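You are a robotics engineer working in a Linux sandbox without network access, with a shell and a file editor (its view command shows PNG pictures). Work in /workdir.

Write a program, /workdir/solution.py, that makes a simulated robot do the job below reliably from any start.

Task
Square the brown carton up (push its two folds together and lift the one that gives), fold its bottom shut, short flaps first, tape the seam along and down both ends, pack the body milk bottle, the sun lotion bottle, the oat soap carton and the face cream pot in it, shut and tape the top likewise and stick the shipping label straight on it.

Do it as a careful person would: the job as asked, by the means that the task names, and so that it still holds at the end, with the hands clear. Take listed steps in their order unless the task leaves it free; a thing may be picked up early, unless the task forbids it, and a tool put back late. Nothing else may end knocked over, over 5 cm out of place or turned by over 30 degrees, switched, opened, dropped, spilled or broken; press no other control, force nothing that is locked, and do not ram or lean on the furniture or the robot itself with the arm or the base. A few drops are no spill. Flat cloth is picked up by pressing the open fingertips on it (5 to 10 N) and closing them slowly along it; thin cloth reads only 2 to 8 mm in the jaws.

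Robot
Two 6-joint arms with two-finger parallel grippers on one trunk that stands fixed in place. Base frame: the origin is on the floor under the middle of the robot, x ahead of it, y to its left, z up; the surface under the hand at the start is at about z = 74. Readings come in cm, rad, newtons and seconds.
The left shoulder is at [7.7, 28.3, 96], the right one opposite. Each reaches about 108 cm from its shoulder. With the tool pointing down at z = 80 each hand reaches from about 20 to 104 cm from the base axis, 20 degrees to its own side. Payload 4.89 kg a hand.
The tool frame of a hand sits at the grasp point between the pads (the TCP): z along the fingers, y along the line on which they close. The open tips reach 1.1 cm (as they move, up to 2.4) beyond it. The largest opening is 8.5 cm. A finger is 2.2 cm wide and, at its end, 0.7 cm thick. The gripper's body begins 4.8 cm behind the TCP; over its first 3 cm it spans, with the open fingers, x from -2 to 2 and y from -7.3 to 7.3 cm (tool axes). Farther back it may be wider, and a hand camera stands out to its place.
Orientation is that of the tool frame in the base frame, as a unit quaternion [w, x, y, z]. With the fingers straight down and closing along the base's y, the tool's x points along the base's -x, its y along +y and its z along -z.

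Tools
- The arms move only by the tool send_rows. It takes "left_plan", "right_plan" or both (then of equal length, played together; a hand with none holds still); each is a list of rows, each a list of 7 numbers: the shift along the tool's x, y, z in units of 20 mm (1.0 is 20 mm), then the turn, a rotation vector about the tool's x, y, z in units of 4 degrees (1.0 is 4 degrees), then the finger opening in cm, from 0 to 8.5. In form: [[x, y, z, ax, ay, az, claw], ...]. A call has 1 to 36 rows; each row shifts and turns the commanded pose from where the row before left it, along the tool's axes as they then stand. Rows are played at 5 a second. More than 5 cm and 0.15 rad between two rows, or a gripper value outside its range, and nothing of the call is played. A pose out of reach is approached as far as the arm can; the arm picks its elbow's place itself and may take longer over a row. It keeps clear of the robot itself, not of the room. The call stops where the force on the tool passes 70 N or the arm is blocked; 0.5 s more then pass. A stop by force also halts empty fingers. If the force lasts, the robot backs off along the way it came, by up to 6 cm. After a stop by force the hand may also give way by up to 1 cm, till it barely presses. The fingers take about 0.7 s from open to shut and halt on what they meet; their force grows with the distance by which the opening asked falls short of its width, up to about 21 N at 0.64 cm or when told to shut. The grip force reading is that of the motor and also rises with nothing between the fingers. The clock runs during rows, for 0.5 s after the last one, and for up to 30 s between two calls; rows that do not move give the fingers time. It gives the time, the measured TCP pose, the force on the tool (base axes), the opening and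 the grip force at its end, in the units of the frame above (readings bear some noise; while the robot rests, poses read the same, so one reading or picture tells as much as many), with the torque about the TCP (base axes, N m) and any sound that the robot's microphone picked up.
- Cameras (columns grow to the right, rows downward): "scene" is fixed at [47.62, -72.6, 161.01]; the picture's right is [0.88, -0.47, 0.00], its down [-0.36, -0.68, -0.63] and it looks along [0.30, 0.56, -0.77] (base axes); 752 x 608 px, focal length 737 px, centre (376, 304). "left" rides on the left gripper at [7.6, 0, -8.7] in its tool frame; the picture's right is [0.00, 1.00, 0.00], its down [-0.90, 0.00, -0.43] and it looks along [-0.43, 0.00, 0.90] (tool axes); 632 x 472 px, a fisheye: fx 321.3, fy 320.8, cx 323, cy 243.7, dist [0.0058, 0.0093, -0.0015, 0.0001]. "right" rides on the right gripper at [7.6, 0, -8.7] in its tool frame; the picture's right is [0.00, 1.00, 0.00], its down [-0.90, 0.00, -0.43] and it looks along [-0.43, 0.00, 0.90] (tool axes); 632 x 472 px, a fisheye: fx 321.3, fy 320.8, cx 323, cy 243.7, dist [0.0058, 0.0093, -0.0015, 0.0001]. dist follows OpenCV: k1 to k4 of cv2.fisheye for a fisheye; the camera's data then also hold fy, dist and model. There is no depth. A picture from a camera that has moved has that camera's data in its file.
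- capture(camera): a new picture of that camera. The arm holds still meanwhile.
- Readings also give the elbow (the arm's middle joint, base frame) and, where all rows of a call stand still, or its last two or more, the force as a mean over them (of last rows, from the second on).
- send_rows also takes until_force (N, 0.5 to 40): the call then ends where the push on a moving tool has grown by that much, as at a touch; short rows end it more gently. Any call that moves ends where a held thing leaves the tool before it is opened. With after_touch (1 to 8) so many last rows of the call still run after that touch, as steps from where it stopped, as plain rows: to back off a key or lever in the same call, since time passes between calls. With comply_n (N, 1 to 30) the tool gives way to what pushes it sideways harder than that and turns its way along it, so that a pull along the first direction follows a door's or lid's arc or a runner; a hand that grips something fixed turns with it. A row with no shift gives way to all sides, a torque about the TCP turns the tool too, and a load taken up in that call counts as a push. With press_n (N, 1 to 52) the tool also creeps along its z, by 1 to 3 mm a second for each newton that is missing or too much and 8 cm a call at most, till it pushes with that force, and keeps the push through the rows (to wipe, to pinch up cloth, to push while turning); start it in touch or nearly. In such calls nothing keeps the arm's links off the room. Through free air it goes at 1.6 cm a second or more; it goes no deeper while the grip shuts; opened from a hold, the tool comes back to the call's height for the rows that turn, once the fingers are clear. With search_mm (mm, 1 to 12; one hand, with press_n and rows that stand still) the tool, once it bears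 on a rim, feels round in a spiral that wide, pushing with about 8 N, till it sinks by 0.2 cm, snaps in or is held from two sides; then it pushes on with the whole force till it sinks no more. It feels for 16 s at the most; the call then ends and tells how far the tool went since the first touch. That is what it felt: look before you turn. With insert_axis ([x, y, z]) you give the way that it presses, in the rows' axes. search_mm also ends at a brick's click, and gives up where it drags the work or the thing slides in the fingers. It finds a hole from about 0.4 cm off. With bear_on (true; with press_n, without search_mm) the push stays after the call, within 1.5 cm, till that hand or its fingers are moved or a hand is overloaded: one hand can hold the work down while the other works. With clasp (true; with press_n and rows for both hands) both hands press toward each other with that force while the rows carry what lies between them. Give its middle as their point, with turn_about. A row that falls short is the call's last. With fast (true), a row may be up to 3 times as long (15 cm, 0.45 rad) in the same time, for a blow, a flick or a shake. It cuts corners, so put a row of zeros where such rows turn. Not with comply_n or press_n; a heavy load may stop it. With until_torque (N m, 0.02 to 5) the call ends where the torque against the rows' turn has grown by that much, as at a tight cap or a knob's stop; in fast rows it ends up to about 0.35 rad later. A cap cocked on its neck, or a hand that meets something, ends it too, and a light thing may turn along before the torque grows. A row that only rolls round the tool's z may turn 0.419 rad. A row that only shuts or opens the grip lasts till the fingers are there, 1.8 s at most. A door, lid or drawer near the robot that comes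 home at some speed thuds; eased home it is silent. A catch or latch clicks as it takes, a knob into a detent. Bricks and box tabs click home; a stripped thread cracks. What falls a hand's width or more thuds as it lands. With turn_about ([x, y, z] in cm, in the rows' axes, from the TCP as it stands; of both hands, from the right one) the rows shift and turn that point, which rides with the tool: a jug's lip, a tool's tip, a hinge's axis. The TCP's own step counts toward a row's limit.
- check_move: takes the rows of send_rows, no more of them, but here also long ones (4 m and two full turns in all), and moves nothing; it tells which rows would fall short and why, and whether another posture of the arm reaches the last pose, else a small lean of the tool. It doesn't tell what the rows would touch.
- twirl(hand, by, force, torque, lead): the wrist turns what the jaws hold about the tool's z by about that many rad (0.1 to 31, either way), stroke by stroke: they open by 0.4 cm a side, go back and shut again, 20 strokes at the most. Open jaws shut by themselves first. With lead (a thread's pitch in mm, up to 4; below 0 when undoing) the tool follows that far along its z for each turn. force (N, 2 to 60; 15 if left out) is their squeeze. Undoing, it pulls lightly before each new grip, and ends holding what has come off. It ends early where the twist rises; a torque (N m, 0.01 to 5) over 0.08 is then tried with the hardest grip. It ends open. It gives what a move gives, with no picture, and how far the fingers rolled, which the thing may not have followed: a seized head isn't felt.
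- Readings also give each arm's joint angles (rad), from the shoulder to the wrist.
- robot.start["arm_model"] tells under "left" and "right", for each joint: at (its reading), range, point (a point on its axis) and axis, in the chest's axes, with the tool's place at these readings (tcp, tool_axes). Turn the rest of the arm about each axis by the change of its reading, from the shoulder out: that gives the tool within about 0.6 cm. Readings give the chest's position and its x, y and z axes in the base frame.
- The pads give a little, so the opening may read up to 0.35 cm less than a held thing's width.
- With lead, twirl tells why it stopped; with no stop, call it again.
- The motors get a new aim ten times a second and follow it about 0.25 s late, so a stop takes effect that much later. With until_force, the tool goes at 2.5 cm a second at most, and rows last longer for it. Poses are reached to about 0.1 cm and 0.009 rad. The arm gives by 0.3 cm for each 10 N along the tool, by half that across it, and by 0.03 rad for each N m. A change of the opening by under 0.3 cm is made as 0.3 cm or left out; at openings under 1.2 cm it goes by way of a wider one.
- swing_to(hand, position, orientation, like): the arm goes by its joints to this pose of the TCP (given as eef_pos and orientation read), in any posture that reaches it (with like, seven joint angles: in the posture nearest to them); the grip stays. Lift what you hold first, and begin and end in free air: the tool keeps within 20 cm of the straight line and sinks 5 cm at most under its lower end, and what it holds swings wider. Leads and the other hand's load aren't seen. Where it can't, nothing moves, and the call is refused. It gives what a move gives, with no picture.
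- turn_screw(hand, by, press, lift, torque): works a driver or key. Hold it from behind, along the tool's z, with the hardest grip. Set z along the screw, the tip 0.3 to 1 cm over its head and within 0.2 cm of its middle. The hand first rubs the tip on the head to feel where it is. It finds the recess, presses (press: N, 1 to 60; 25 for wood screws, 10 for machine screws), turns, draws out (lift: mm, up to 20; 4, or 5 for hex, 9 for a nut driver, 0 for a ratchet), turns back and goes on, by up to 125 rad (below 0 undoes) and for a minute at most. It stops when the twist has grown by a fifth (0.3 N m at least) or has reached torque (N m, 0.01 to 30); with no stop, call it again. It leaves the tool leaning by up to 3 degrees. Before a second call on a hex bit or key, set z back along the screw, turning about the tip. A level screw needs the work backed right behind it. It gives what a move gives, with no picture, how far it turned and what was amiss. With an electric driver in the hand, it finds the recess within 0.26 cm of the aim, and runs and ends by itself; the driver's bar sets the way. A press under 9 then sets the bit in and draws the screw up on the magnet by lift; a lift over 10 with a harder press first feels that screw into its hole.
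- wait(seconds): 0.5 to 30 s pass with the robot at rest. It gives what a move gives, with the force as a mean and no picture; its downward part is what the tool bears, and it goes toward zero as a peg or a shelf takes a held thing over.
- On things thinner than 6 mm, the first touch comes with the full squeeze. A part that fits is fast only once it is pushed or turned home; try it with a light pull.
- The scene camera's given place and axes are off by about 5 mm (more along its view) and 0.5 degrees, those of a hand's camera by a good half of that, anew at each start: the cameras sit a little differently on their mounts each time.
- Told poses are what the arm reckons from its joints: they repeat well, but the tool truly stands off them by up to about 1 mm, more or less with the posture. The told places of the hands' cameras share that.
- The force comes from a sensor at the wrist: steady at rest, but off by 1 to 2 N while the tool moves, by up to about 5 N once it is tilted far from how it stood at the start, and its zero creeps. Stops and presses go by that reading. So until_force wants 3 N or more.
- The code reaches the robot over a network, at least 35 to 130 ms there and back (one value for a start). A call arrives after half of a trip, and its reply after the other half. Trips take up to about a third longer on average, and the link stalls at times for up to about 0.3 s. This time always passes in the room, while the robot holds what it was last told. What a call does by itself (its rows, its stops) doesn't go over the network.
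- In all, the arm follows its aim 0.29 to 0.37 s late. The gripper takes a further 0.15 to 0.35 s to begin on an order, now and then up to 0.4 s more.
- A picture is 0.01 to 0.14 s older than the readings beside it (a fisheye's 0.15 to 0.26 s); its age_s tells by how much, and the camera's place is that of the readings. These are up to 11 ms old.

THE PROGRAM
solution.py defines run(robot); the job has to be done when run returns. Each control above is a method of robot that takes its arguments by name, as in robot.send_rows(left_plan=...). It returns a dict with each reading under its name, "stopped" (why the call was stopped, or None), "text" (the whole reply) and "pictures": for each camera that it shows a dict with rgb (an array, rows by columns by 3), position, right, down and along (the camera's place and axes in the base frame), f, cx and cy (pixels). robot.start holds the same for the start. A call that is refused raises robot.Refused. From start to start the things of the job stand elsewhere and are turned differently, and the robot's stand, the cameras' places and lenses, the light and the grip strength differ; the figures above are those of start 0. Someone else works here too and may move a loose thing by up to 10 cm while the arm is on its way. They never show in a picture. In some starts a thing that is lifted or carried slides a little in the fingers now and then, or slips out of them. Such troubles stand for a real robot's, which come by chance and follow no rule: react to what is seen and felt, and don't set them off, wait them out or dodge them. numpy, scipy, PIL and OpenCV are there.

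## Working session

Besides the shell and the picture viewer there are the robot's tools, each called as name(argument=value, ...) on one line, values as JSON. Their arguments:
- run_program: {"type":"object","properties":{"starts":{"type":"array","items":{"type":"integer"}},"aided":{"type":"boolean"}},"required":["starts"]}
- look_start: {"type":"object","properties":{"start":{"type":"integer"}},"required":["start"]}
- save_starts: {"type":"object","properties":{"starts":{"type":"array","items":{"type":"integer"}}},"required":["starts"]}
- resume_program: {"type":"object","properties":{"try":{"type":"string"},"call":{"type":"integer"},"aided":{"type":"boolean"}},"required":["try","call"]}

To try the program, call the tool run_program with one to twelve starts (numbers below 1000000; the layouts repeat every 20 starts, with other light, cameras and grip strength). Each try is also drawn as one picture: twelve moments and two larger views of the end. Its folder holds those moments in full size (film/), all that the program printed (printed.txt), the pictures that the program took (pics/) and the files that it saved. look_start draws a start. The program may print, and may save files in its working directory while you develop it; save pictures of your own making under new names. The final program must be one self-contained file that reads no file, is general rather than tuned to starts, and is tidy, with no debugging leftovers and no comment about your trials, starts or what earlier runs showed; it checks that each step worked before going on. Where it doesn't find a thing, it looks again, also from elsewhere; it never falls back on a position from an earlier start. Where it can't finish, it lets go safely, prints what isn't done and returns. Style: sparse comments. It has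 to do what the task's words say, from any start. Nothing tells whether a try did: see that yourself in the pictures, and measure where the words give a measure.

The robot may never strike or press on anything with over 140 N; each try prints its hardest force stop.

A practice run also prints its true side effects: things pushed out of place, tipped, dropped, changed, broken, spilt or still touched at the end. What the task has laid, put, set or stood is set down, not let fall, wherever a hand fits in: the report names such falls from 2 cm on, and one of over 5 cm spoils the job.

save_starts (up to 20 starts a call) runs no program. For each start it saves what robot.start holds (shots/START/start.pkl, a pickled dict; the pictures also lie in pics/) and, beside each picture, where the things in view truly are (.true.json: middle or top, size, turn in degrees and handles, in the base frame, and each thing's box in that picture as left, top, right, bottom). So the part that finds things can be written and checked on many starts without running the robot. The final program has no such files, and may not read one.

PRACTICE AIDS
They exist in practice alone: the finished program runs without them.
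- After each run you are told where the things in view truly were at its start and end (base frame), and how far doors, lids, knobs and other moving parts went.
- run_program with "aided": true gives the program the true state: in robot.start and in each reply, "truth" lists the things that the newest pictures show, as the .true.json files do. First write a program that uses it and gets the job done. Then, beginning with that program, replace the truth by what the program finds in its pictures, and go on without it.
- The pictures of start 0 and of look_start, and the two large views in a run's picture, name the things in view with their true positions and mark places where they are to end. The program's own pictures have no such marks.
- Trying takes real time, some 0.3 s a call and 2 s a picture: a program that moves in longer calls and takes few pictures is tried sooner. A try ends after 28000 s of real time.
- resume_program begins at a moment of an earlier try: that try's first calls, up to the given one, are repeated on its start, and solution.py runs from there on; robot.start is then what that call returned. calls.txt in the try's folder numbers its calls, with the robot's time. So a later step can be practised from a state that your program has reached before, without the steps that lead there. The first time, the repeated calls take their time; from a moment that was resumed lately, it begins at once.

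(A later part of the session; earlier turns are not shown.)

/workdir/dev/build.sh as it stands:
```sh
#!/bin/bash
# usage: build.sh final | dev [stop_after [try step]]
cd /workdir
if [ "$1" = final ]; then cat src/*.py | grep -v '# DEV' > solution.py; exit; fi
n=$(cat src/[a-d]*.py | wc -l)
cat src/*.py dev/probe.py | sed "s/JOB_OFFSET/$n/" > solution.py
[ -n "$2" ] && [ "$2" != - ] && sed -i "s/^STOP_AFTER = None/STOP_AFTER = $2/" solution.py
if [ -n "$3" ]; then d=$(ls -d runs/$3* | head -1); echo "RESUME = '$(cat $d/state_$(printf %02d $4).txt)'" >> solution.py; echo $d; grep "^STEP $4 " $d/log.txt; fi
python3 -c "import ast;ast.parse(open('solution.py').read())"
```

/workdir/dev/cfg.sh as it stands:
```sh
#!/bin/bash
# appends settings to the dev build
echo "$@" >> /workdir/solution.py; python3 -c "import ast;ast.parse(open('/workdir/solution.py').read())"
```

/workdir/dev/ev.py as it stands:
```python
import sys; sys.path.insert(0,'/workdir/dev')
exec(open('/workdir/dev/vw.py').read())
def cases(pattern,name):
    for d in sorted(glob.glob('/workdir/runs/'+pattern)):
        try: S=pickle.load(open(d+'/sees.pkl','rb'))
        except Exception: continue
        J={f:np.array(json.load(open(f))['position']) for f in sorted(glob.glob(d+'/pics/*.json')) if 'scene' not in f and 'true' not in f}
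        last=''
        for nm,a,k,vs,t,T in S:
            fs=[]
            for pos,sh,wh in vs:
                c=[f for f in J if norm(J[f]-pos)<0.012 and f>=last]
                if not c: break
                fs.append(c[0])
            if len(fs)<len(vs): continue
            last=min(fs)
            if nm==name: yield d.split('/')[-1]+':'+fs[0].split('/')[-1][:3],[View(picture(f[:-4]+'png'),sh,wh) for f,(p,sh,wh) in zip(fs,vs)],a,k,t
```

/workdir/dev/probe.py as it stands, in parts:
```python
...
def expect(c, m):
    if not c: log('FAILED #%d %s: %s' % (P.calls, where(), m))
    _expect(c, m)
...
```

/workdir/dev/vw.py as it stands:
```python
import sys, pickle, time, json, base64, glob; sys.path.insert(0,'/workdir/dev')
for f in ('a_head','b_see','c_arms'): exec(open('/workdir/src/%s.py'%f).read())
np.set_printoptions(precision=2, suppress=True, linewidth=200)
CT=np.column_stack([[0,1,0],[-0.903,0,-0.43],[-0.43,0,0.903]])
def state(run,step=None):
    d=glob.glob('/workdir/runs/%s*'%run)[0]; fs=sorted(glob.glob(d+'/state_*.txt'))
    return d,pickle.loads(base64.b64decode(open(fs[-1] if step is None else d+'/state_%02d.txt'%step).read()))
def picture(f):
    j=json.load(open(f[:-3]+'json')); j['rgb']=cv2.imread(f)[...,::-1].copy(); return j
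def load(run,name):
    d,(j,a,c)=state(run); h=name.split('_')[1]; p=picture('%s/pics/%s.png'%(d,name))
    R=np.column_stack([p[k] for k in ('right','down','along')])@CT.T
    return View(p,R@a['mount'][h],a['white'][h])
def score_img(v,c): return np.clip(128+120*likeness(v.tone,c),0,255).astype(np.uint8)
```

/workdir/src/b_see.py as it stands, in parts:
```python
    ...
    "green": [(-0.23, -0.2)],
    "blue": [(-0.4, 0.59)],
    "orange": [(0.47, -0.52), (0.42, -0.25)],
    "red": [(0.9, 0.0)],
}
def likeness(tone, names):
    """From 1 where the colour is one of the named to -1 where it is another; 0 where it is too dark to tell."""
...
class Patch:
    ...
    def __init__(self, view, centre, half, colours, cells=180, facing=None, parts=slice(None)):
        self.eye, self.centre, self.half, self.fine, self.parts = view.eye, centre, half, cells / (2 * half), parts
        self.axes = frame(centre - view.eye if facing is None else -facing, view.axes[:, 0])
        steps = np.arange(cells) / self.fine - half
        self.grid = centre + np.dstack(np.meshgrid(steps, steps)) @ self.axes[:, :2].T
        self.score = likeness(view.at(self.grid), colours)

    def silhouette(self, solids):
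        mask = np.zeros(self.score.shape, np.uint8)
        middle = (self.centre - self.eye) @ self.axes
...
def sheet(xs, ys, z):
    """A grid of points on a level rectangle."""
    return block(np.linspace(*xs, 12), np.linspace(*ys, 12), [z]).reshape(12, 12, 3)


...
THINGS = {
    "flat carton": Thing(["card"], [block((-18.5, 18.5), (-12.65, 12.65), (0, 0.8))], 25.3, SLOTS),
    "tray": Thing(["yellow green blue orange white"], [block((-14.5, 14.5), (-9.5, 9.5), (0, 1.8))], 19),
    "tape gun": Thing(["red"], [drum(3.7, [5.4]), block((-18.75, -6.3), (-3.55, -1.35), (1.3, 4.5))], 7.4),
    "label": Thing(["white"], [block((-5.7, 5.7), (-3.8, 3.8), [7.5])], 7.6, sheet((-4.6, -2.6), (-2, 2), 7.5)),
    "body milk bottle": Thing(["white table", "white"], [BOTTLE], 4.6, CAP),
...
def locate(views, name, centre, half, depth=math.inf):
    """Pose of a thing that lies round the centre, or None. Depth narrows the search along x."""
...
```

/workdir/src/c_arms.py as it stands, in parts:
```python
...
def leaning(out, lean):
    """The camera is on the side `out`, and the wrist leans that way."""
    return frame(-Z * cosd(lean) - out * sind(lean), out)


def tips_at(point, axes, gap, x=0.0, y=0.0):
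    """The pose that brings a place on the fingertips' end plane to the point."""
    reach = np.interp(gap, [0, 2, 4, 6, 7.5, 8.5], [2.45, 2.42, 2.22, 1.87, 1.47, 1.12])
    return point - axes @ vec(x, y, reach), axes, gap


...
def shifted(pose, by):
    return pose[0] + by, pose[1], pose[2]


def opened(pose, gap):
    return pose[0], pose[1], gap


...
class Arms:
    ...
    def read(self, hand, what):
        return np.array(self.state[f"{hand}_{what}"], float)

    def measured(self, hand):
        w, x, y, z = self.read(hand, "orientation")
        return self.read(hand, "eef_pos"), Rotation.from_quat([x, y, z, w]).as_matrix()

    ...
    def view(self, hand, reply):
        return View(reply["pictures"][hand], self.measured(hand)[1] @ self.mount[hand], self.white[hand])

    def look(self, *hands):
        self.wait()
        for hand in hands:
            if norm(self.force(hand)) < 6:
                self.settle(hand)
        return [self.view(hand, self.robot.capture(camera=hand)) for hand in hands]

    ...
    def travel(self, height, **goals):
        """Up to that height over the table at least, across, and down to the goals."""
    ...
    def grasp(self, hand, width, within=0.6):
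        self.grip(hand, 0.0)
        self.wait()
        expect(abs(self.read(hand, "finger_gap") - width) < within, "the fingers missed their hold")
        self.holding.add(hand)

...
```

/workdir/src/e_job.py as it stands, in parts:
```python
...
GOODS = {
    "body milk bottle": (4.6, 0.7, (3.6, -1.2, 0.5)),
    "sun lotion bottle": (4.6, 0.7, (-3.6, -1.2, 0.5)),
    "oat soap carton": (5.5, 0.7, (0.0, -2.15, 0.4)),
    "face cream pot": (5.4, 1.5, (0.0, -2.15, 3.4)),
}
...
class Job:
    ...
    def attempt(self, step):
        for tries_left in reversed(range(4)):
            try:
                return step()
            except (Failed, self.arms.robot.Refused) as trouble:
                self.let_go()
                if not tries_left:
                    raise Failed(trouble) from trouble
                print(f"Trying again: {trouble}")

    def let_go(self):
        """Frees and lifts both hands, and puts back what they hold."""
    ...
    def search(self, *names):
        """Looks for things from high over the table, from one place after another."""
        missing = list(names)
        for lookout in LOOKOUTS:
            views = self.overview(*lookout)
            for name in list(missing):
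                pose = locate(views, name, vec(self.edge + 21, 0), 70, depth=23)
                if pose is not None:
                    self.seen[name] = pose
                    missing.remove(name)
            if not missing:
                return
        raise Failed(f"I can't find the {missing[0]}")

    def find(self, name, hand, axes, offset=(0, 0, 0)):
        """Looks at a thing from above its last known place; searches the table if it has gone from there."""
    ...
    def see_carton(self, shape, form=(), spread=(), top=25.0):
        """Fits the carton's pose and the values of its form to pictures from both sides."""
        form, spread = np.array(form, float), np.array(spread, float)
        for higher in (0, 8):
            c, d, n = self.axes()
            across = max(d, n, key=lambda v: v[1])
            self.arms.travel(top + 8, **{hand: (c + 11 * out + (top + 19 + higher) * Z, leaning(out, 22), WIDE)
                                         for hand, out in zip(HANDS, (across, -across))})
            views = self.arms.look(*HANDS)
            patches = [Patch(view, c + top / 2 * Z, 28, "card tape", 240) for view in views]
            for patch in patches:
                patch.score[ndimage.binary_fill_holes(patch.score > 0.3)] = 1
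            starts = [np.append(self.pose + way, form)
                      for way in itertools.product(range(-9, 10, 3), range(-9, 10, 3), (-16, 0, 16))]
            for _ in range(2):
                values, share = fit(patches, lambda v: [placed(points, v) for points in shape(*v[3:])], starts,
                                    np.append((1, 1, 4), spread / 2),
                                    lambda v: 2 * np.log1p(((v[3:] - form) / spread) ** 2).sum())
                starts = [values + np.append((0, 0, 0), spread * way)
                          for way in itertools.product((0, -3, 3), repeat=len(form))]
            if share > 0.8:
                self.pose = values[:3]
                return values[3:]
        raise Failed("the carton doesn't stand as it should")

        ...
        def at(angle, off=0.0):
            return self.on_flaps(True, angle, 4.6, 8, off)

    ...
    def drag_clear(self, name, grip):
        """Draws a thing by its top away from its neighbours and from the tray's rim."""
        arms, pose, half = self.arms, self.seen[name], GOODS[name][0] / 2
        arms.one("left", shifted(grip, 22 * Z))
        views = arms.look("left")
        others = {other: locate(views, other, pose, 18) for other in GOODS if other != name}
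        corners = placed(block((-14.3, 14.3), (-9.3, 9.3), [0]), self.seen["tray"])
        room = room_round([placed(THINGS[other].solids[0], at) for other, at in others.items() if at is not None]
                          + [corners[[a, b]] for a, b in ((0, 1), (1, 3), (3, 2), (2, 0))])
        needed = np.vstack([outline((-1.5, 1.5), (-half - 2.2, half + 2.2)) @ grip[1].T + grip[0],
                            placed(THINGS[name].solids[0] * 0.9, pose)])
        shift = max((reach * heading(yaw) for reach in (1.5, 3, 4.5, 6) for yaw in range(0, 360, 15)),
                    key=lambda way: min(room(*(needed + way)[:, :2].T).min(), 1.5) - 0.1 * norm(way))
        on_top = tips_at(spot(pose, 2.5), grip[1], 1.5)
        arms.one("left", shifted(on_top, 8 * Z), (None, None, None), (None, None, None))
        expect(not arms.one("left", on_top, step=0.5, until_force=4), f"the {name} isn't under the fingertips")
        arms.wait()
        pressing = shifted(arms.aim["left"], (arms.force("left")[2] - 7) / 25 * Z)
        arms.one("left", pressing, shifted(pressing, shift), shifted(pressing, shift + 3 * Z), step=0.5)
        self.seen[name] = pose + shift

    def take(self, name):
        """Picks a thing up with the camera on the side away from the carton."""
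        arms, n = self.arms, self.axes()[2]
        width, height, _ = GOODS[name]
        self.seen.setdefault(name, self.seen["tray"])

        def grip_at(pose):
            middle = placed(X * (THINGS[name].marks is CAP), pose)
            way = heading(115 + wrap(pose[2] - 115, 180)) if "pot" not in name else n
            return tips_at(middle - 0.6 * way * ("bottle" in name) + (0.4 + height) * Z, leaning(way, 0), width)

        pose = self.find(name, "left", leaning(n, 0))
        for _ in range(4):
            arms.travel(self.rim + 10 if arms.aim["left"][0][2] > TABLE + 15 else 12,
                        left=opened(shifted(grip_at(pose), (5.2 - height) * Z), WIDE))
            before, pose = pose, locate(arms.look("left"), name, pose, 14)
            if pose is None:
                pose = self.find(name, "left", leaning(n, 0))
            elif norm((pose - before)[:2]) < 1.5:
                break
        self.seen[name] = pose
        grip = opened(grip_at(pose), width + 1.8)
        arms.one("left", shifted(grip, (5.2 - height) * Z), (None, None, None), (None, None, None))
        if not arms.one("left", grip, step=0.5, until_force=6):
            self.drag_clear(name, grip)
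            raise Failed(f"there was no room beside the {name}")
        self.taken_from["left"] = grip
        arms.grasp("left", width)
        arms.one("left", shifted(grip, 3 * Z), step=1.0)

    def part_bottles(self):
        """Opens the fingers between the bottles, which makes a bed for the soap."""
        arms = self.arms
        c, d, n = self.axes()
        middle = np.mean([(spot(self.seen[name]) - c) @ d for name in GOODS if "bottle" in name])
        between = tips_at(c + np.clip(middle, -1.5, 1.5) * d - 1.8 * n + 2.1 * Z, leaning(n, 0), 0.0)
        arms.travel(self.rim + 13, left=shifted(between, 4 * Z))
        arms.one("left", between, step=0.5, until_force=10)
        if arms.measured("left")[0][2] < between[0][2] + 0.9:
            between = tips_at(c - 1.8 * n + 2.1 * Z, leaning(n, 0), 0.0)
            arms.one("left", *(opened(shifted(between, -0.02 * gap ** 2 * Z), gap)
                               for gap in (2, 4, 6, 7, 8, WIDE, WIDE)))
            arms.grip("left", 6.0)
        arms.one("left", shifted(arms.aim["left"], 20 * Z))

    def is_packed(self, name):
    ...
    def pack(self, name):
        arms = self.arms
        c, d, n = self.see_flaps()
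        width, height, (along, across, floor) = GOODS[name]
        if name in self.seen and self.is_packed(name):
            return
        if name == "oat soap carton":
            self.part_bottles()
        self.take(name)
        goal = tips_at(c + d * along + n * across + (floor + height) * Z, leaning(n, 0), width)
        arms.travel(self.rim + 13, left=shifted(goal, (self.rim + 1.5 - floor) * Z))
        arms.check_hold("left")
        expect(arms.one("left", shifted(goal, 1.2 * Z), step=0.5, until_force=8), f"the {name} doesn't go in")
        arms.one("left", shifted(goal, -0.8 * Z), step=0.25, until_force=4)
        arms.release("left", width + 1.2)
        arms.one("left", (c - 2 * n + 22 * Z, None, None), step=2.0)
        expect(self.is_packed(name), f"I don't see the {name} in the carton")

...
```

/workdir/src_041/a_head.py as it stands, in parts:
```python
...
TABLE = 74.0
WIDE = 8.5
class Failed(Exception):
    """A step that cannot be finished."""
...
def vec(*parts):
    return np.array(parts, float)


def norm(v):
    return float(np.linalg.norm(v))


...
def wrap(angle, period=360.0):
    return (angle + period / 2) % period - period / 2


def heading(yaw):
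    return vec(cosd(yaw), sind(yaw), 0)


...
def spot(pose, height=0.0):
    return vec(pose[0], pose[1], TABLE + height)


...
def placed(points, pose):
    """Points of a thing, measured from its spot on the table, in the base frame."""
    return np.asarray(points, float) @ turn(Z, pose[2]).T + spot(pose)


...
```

View /workdir/view/ev_pot.png

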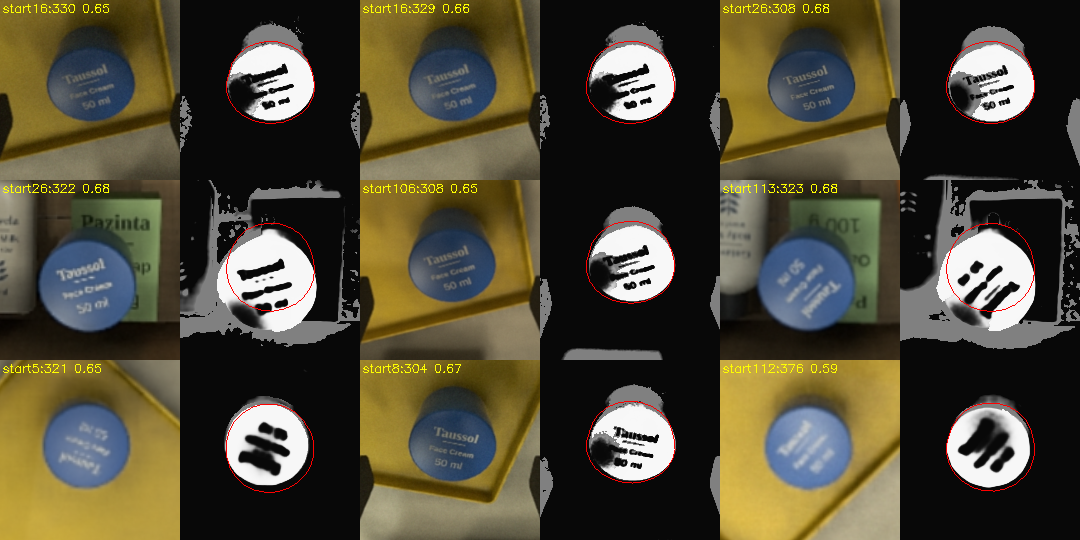

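View /workdir/view/ev_gun.png

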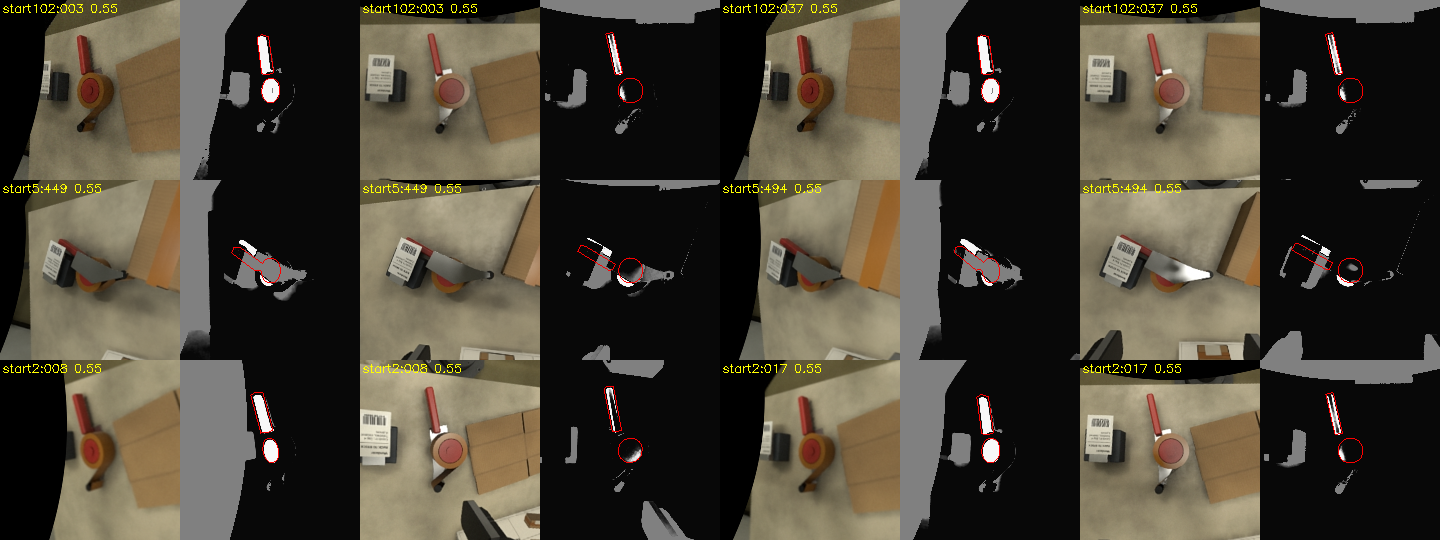

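```bash
cd /workdir; cat > dev/ev_tone.py <<'E'
exec(open('/workdir/dev/ev.py').read())
for name,pat,grid in (('tape gun','04[2-6]*',sheet((-2,2),(-2,2),5.4)),('face cream pot','04[0126]*',sheet((-1.8,1.8),(-1.8,1.8),4.4))):
    out=[]
    for tag,views,a,k,t in cases(pat,name):
        if t is None or a[1] in (8,11) or 'start5' in tag: continue
        for v in views:
            T=v.at(placed(grid,t)); L=likeness(T,THINGS[name].looks[0])
            if (L<-0.3).mean()>0.15 and T[...,0].min()>-3: out.append((tag,(L<-0.3).mean(),np.percentile(T[L<-0.3],[15,50,85],axis=0).T.round(2).tolist()))
    for o in out[::max(1,len(out)//10)]: print(name,*o)
E
python3 dev/ev_tone.py
```

```text
tape gun 042_start102:003 0.9652777777777778 [[-0.75, -0.64, -0.57], [0.39, 0.45, 0.54], [0.12, 0.13, 0.14]]
tape gun 042_start102:013 0.1527777777777778 [[-0.65, -0.61, -0.59], [0.56, 0.59, 0.6], [0.11, 0.12, 0.13]]
tape gun 042_start102:022 0.8541666666666666 [[-0.63, -0.57, -0.5], [0.49, 0.54, 0.58], [0.11, 0.13, 0.14]]
tape gun 042_start102:037 0.9513888888888888 [[-0.69, -0.58, -0.5], [0.39, 0.46, 0.55], [0.12, 0.13, 0.14]]
tape gun 042_start102:047 0.1597222222222222 [[-0.66, -0.63, -0.6], [0.55, 0.58, 0.6], [0.1, 0.11, 0.12]]
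tape gun 043_start2:008 0.8680555555555556 [[-0.57, -0.51, -0.44], [0.48, 0.53, 0.58], [0.11, 0.12, 0.13]]
tape gun 043_start3:004 1.0 [[-0.31, -0.26, -0.22], [0.45, 0.51, 0.54], [0.13, 0.13, 0.14]]
tape gun 044_start2:008 0.8888888888888888 [[-0.57, -0.51, -0.44], [0.48, 0.54, 0.58], [0.11, 0.12, 0.13]]
tape gun 044_start2:017 1.0 [[-0.62, -0.51, -0.43], [0.38, 0.44, 0.54], [0.12, 0.13, 0.14]]
tape gun 044_start2:027 0.18055555555555555 [[-0.52, -0.48, -0.47], [0.56, 0.58, 0.59], [0.11, 0.12, 0.12]]
tape gun 044_start2:042 0.9027777777777778 [[-0.62, -0.56, -0.47], [0.48, 0.54, 0.58], [0.11, 0.12, 0.13]]
tape gun 046_start3:004 1.0 [[-0.31, -0.25, -0.21], [0.46, 0.51, 0.54], [0.13, 0.13, 0.14]]
tape gun 046_start3:029 1.0 [[-0.32, -0.26, -0.23], [0.45, 0.5, 0.54], [0.12, 0.13, 0.14]]
face cream pot 040_start0:312 0.2152777777777778 [[-0.08, -0.04, 0.02], [-0.16, -0.14, -0.13], [0.31, 0.33, 0.36]]
face cream pot 040_start16:327 0.2152777777777778 [[0.09, 0.13, 0.25], [-0.18, -0.16, -0.11], [0.3, 0.36, 0.39]]
face cream pot 040_start7:366 0.1597222222222222 [[-0.13, -0.01, 0.07], [-0.17, -0.14, -0.12], [0.29, 0.33, 0.38]]
face cream pot 041_start21:304 0.16666666666666666 [[-0.34, -0.26, -0.18], [-0.18, -0.16, -0.12], [0.28, 0.34, 0.38]]
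face cream pot 041_start24:305 0.16666666666666666 [[-0.28, -0.14, -0.01], [-0.17, -0.13, -0.1], [0.26, 0.31, 0.36]]
face cream pot 042_start102:329 0.16666666666666666 [[-0.02, 0.06, 0.14], [-0.18, -0.14, -0.13], [0.29, 0.34, 0.38]]
face cream pot 042_start106:305 0.2152777777777778 [[0.1, 0.14, 0.2], [-0.17, -0.15, -0.12], [0.31, 0.35, 0.38]]
face cream pot 042_start8:301 0.20833333333333334 [[-0.08, -0.03, 0.11], [-0.18, -0.16, -0.11], [0.28, 0.35, 0.39]]
face cream pot 046_start112:376 0.4375 [[-0.07, -0.02, 0.05], [-0.18, -0.15, -0.12], [0.31, 0.35, 0.39]]
face cream pot 046_start15:374 0.22916666666666666 [[-0.21, -0.08, 0.12], [-0.18, -0.13, -0.1], [0.26, 0.3, 0.38]]
face cream pot 046_start18:370 0.2777777777777778 [[-0.41, -0.32, -0.19], [-0.18, -0.14, -0.1], [0.24, 0.34, 0.38]]
face cream pot 046_start9:383 0.2222222222222222 [[-0.22, -0.18, -0.05], [-0.18, -0.16, -0.12], [0.3, 0.36, 0.38]]
```

```bash
cd /workdir; cat > dev/ev_all.py <<'E'
exec(open('/workdir/dev/ev.py').read())
from multiprocessing import Pool
def one(name):
    R={}
    for tag,views,a,k,t in cases(sys.argv[1],name):
        if t is None or 'start5:' in tag or (a[1]==11 and norm((t-a[0])[:2])>12): continue
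        p=locate(views,name,*a,**k); e=(np.nan,np.nan) if p is None else (norm((p-t)[:2]),abs(wrap(p[2]-t[2],360 if name in('tape gun','label') else 180))*('pot' not in name))
        R.setdefault('search' if len(views)==2 else 'inside' if a[1] in (8,11) else 'near',[]).append((SHARE,*e))
    return '\n'.join('%-18s %-6s n=%3d share %s err %s yaw %s none %d'%(name,m,len(r),np.percentile(r[:,0],[0,10,50]),np.nanpercentile(r[:,1],[50,90,100]),np.nanpercentile(r[:,2],[90,100]),np.isnan(r[:,1]).sum()) for m,r in ((m,np.array(r)) for m,r in R.items()))
with Pool(2) as p: print('\n'.join(p.map(one,list(THINGS),1)))
E
OMP_NUM_THREADS=1 python3 dev/ev_all.py '04[0123]*'
python3 - <<'E'
p='src/b_see.py'; s=open(p).read()
s=s.replace('"blue": [(-0.4, 0.59)],','"blue": [(-0.4, 0.59), (-0.2, 0.4)],').replace('"red": [(0.9, 0.0)],','"red": [(0.9, 0.0), (0.55, 0.12)],')
s=s.replace('''        self.score = likeness(view.at(self.grid), colours)
''','''        self.score = likeness(view.at(self.grid), colours)
        if facing is None:
            self.score[ndimage.binary_fill_holes(self.score > 0.3)] = 1  # covers print and glints
''')
open(p,'w').write(s)
p='src/e_job.py'; s=open(p).read()
s=s.replace('''            for patch in patches:
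                patch.score[ndimage.binary_fill_holes(patch.score > 0.3)] = 1
''','')
open(p,'w').write(s)
E
echo; OMP_NUM_THREADS=1 python3 dev/ev_all.py '04[0123]*'
```

```text
flat carton        search n= 22 share [0.94 0.94 0.96] err [0.39 0.56 0.59] yaw [0.75 1.23] none 0
tray               search n= 10 share [0.87 0.87 0.87] err [0.15 0.26 0.3 ] yaw [0.76 0.85] none 0
tape gun           search n= 73 share [0.55 0.55 0.78] err [0.34 0.5  0.59] yaw [2.2  3.43] none 11
tape gun           near   n= 46 share [0.68 0.81 0.87] err [0.39 0.63 0.69] yaw [  1.66 177.84] none 0
label              search n= 23 share [0.71 0.75 0.83] err [0.27 1.46 1.92] yaw [143.67 179.74] none 0
label              near   n= 15 share [0.85 0.86 0.88] err [0.13 0.17 0.21] yaw [0.6  0.73] none 0
body milk bottle   near   n= 34 share [0.91 0.92 0.94] err [0.14 0.31 0.38] yaw [0.59 0.86] none 0
body milk bottle   inside n= 17 share [0.96 0.96 0.97] err [0.17 0.23 0.28] yaw [0.63 1.64] none 0
sun lotion bottle  near   n= 34 share [0.82 0.83 0.91] err [0.15 0.26 0.35] yaw [0.81 1.28] none 0
sun lotion bottle  inside n= 17 share [0.87 0.88 0.94] err [0.12 0.23 0.27] yaw [1.2  1.29] none 0
oat soap carton    near   n= 41 share [0.85 0.89 0.94] err [0.13 0.27 0.42] yaw [1.56 2.71] none 0
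oat soap carton    inside n= 16 share [0.97 0.98 0.98] err [0.2  0.27 0.41] yaw [0.99 1.64] none 0
face cream pot     near   n= 33 share [0.65 0.67 0.74] err [0.22 0.36 0.44] yaw [0. 0.] none 0
face cream pot     inside n= 16 share [0.68 0.68 0.71] err [0.71 0.8  0.85] yaw [0. 0.] none 0

flat carton        search n= 22 share [0.92 0.92 0.95] err [0.39 0.49 0.58] yaw [1.09 1.28] none 0
tray               search n= 10 share [0.92 0.93 0.94] err [0.15 0.29 0.3 ] yaw [0.73 0.8 ] none 0
tape gun           search n= 73 share [0.8  0.82 0.84] err [0.29 0.45 0.59] yaw [1.62 2.47] none 0
tape gun           near   n= 46 share [0.69 0.86 0.89] err [0.38 0.61 0.74] yaw [  1.63 179.66] none 0
label              search n= 23 share [0.74 0.75 0.84] err [0.23 1.81 2.02] yaw [179.26 179.84] none 0
label              near   n= 15 share [0.85 0.87 0.88] err [0.16 0.22 0.27] yaw [0.83 1.16] none 0
body milk bottle   near   n= 34 share [0.91 0.94 0.95] err [0.14 0.31 0.41] yaw [0.68 0.86] none 0
body milk bottle   inside n= 17 share [0.97 0.97 0.98] err [0.16 0.23 0.31] yaw [0.63 1.84] none 0
sun lotion bottle  near   n= 34 share [0.84 0.87 0.94] err [0.13 0.26 0.32] yaw [0.75 1.24] none 0
sun lotion bottle  inside n= 17 share [0.95 0.96 0.96] err [0.11 0.2  0.27] yaw [1.17 1.44] none 0
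oat soap carton    near   n= 41 share [0.85 0.89 0.94] err [0.13 0.26 0.36] yaw [1.41 2.32] none 0
oat soap carton    inside n= 16 share [0.97 0.98 0.98] err [0.18 0.28 0.38] yaw [1.21 1.44] none 0
face cream pot     near   n= 33 share [0.84 0.89 0.92] err [0.2  0.28 0.36] yaw [0. 0.] none 0
face cream pot     inside n= 16 share [0.78 0.8  0.81] err [0.74 0.85 0.87] yaw [0. 0.] none 0
```

```bash
cd /workdir; python3 - <<'E'
p='src/e_job.py'; s=open(p).read()
a=s.index('    def take(self, name):'); b=s.index('    def part_bottles(')
s=s[:a]+'''    def grip_on(self, name, floor=0.4):
        """Fingers open round a thing, with the camera on the side away from the carton."""
        pose, (width, height, _) = self.seen[name], GOODS[name]
        way = self.axes()[2] if "pot" in name else heading(115 + wrap(pose[2] - 115, 180))
        middle = placed(X, pose) - 0.6 * way if "bottle" in name else spot(pose)
        return opened(tips_at(middle + (floor + height) * Z, leaning(way, 0), width), width + 1.8)

    def lift(self, name, grip):
        self.taken_from["left"] = grip
        self.arms.grasp("left", GOODS[name][0])
        self.arms.one("left", shifted(grip, 3 * Z), step=1.0)

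    def take(self, name):
        arms, axes, clear = self.arms, leaning(self.axes()[2], 0), (5.2 - GOODS[name][1]) * Z
        self.seen.setdefault(name, self.seen["tray"])
        self.find(name, "left", axes)
        for _ in range(4):
            arms.travel(self.rim + 10 if arms.aim["left"][0][2] > TABLE + 15 else 12,
                        left=opened(shifted(self.grip_on(name), clear), WIDE))
            before, pose = self.seen[name], locate(arms.look("left"), name, self.seen[name], 14)
            self.seen[name] = self.find(name, "left", axes) if pose is None else pose
            if pose is not None and norm((pose - before)[:2]) < 1.5:
                break
        grip = self.grip_on(name)
        arms.one("left", *[shifted(grip, clear)] * 3)
        if not arms.one("left", grip, step=0.5, until_force=6):
            self.drag_clear(name, grip)
            raise Failed(f"there was no room beside the {name}")
        self.lift(name, grip)

    def take_again(self, name):
        """Picks up a thing that fell into the carton, if the hand fits round it."""
        grip = self.grip_on(name, GOODS[name][2][2])
        self.arms.travel(22, left=shifted(grip, 18 * Z))
        with contextlib.suppress(Failed):
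            if self.arms.one("left", grip, step=0.5, until_force=6):
                self.lift(name, grip)
                return True
        self.let_go()
        print(f"The {name} fell into the carton and stays as it lies.")
        return False

'''+s[b:]
s=s.replace('''        if name in self.seen and self.is_packed(name):
            return
        if name == "oat soap carton":
            self.part_bottles()
        self.take(name)
''','''        if name not in self.seen or not self.is_packed(name):
            if name == "oat soap carton":
                self.part_bottles()
            self.take(name)
        elif not self.take_again(name):
            return
''')
s=s.replace('''                pose = locate(views, name, vec(self.edge + 21, 0), 70, depth=23)
''','''                middle, half = (self.seen["tray"][1] - 12, 35) if name in GOODS else (0, 70)
                pose = locate(views, name, vec(self.edge + 21, middle), half, depth=23)
''')
s=s.replace('''arms.one("left", shifted(on_top, 8 * Z), (None, None, None), (None, None, None))''','''arms.one("left", *[shifted(on_top, 8 * Z)] * 3)''')
s=s.replace("reversed(range(4))","reversed(range(5))")
open(p,'w').write(s)
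E
sed -n '/^FAILED #213/,/^  #226/p;' runs/046_start9/log.txt | head -0; grep -A12 "^SEE #211" runs/046_start9/log.txt | cut -c1-130
```

```text
SEE #211 take:606 body milk bottle: (59.0 44.1 111.6) share 0.90 true (58.1 46.6 -69.0) err(2.65 -0.06 -179.36) (0.1s)
  #212 461s take:613 l(59.0 44.5 81.7) F(1.0 0.2 0.1) g6.5 C(58.7 -7.7 79.2)160/90 mid(61.00 -0.35 79.20) W88 Fb90 Ft-61 Bt-61 
  #213 463s take:614 l(58.9 44.5 78.8) F(1.0 0.4 1.0) g6.5 C(58.7 -7.7 79.2)160/90 mid(61.00 -0.35 79.20) W88 Fb90 Ft-61 Bt-61 ['s
  #214 465s drag_clear:573 l(58.9 44.5 99.2) F(1.1 0.1 0.1) g6.5 C(58.7 -7.7 79.2)160/90 mid(61.00 -0.35 79.20) W88 Fb90 Ft-61 Bt-
  #215 466s drag_clear:574 wait  C(58.7 -7.7 79.2)160/90 mid(61.00 -0.35 79.20) W88 Fb90 Ft-61 Bt-61 
SEE #216 drag_clear:575 sun lotion bottle: (63.0 45.9 112.8) share 0.81 true (62.9 46.1 111.0) err(-0.20 -0.03 1.76) (0.0s)
SEE #216 drag_clear:575 oat soap carton: (58.4 30.3 -72.5) share 0.86 true (58.4 30.6 110.0) err(-0.28 0.10 -2.48) (0.1s)
SEE #216 drag_clear:575 face cream pot: (66.1 33.6 -177.1) share 0.81 true (66.3 33.5 110.0) err(0.14 0.12 0.00) (0.0s)
  #217 469s drag_clear:584 l(59.1 44.1 86.9) F(1.3 0.2 0.2) g1.5 C(58.7 -7.7 79.2)160/90 mid(61.00 -0.35 79.20) W88 Fb90 Ft-61 Bt-
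  #218 473s drag_clear:585 l(59.0 44.1 79.4) F(0.6 0.1 1.3) g1.5 C(58.7 -7.7 79.2)160/90 mid(61.00 -0.35 79.20) W88 Fb90 Ft-61 Bt-
  #219 474s drag_clear:586 wait  C(58.7 -7.7 79.2)160/90 mid(61.00 -0.35 79.20) W88 Fb90 Ft-61 Bt-61 
  #220 478s drag_clear:588 l(54.6 42.9 82.2) F(1.2 0.7 -0.3) g1.5 C(58.7 -7.7 79.2)160/90 mid(61.00 -0.35 79.20) W88 Fb90 Ft-61 Bt
  #221 479s let_go:73 l(54.6 42.9 82.2) F(1.2 0.7 -0.3) g3.0 C(58.7 -7.7 79.2)160/90 mid(61.00 -0.35 79.20) W88 Fb90 Ft-61 Bt-61 
```

```bash
cd /workdir; python3 - <<'E'
p='src/e_job.py'; s=open(p).read()
s=s.replace('''        expect(arms.one("left", shifted(goal, 1.2 * Z), step=0.5, until_force=8), f"the {name} doesn't go in")
        arms.one("left", shifted(goal, -0.8 * Z), step=0.25, until_force=4)
''','''        if arms.one("left", shifted(goal, 1.2 * Z), step=0.5, until_force=8):
            arms.one("left", shifted(goal, -0.8 * Z), step=0.25, until_force=4)
        expect(arms.measured("left")[0][2] - goal[0][2] + floor < 4.8, f"the {name} doesn't go in")
''')
open(p,'w').write(s)
E
dev/build.sh dev 17 && dev/cfg.sh "DROPS={'left': ('each', 15, 25)}; SEED=2; CHANCE=0.6"
```

```text
(no output)
```

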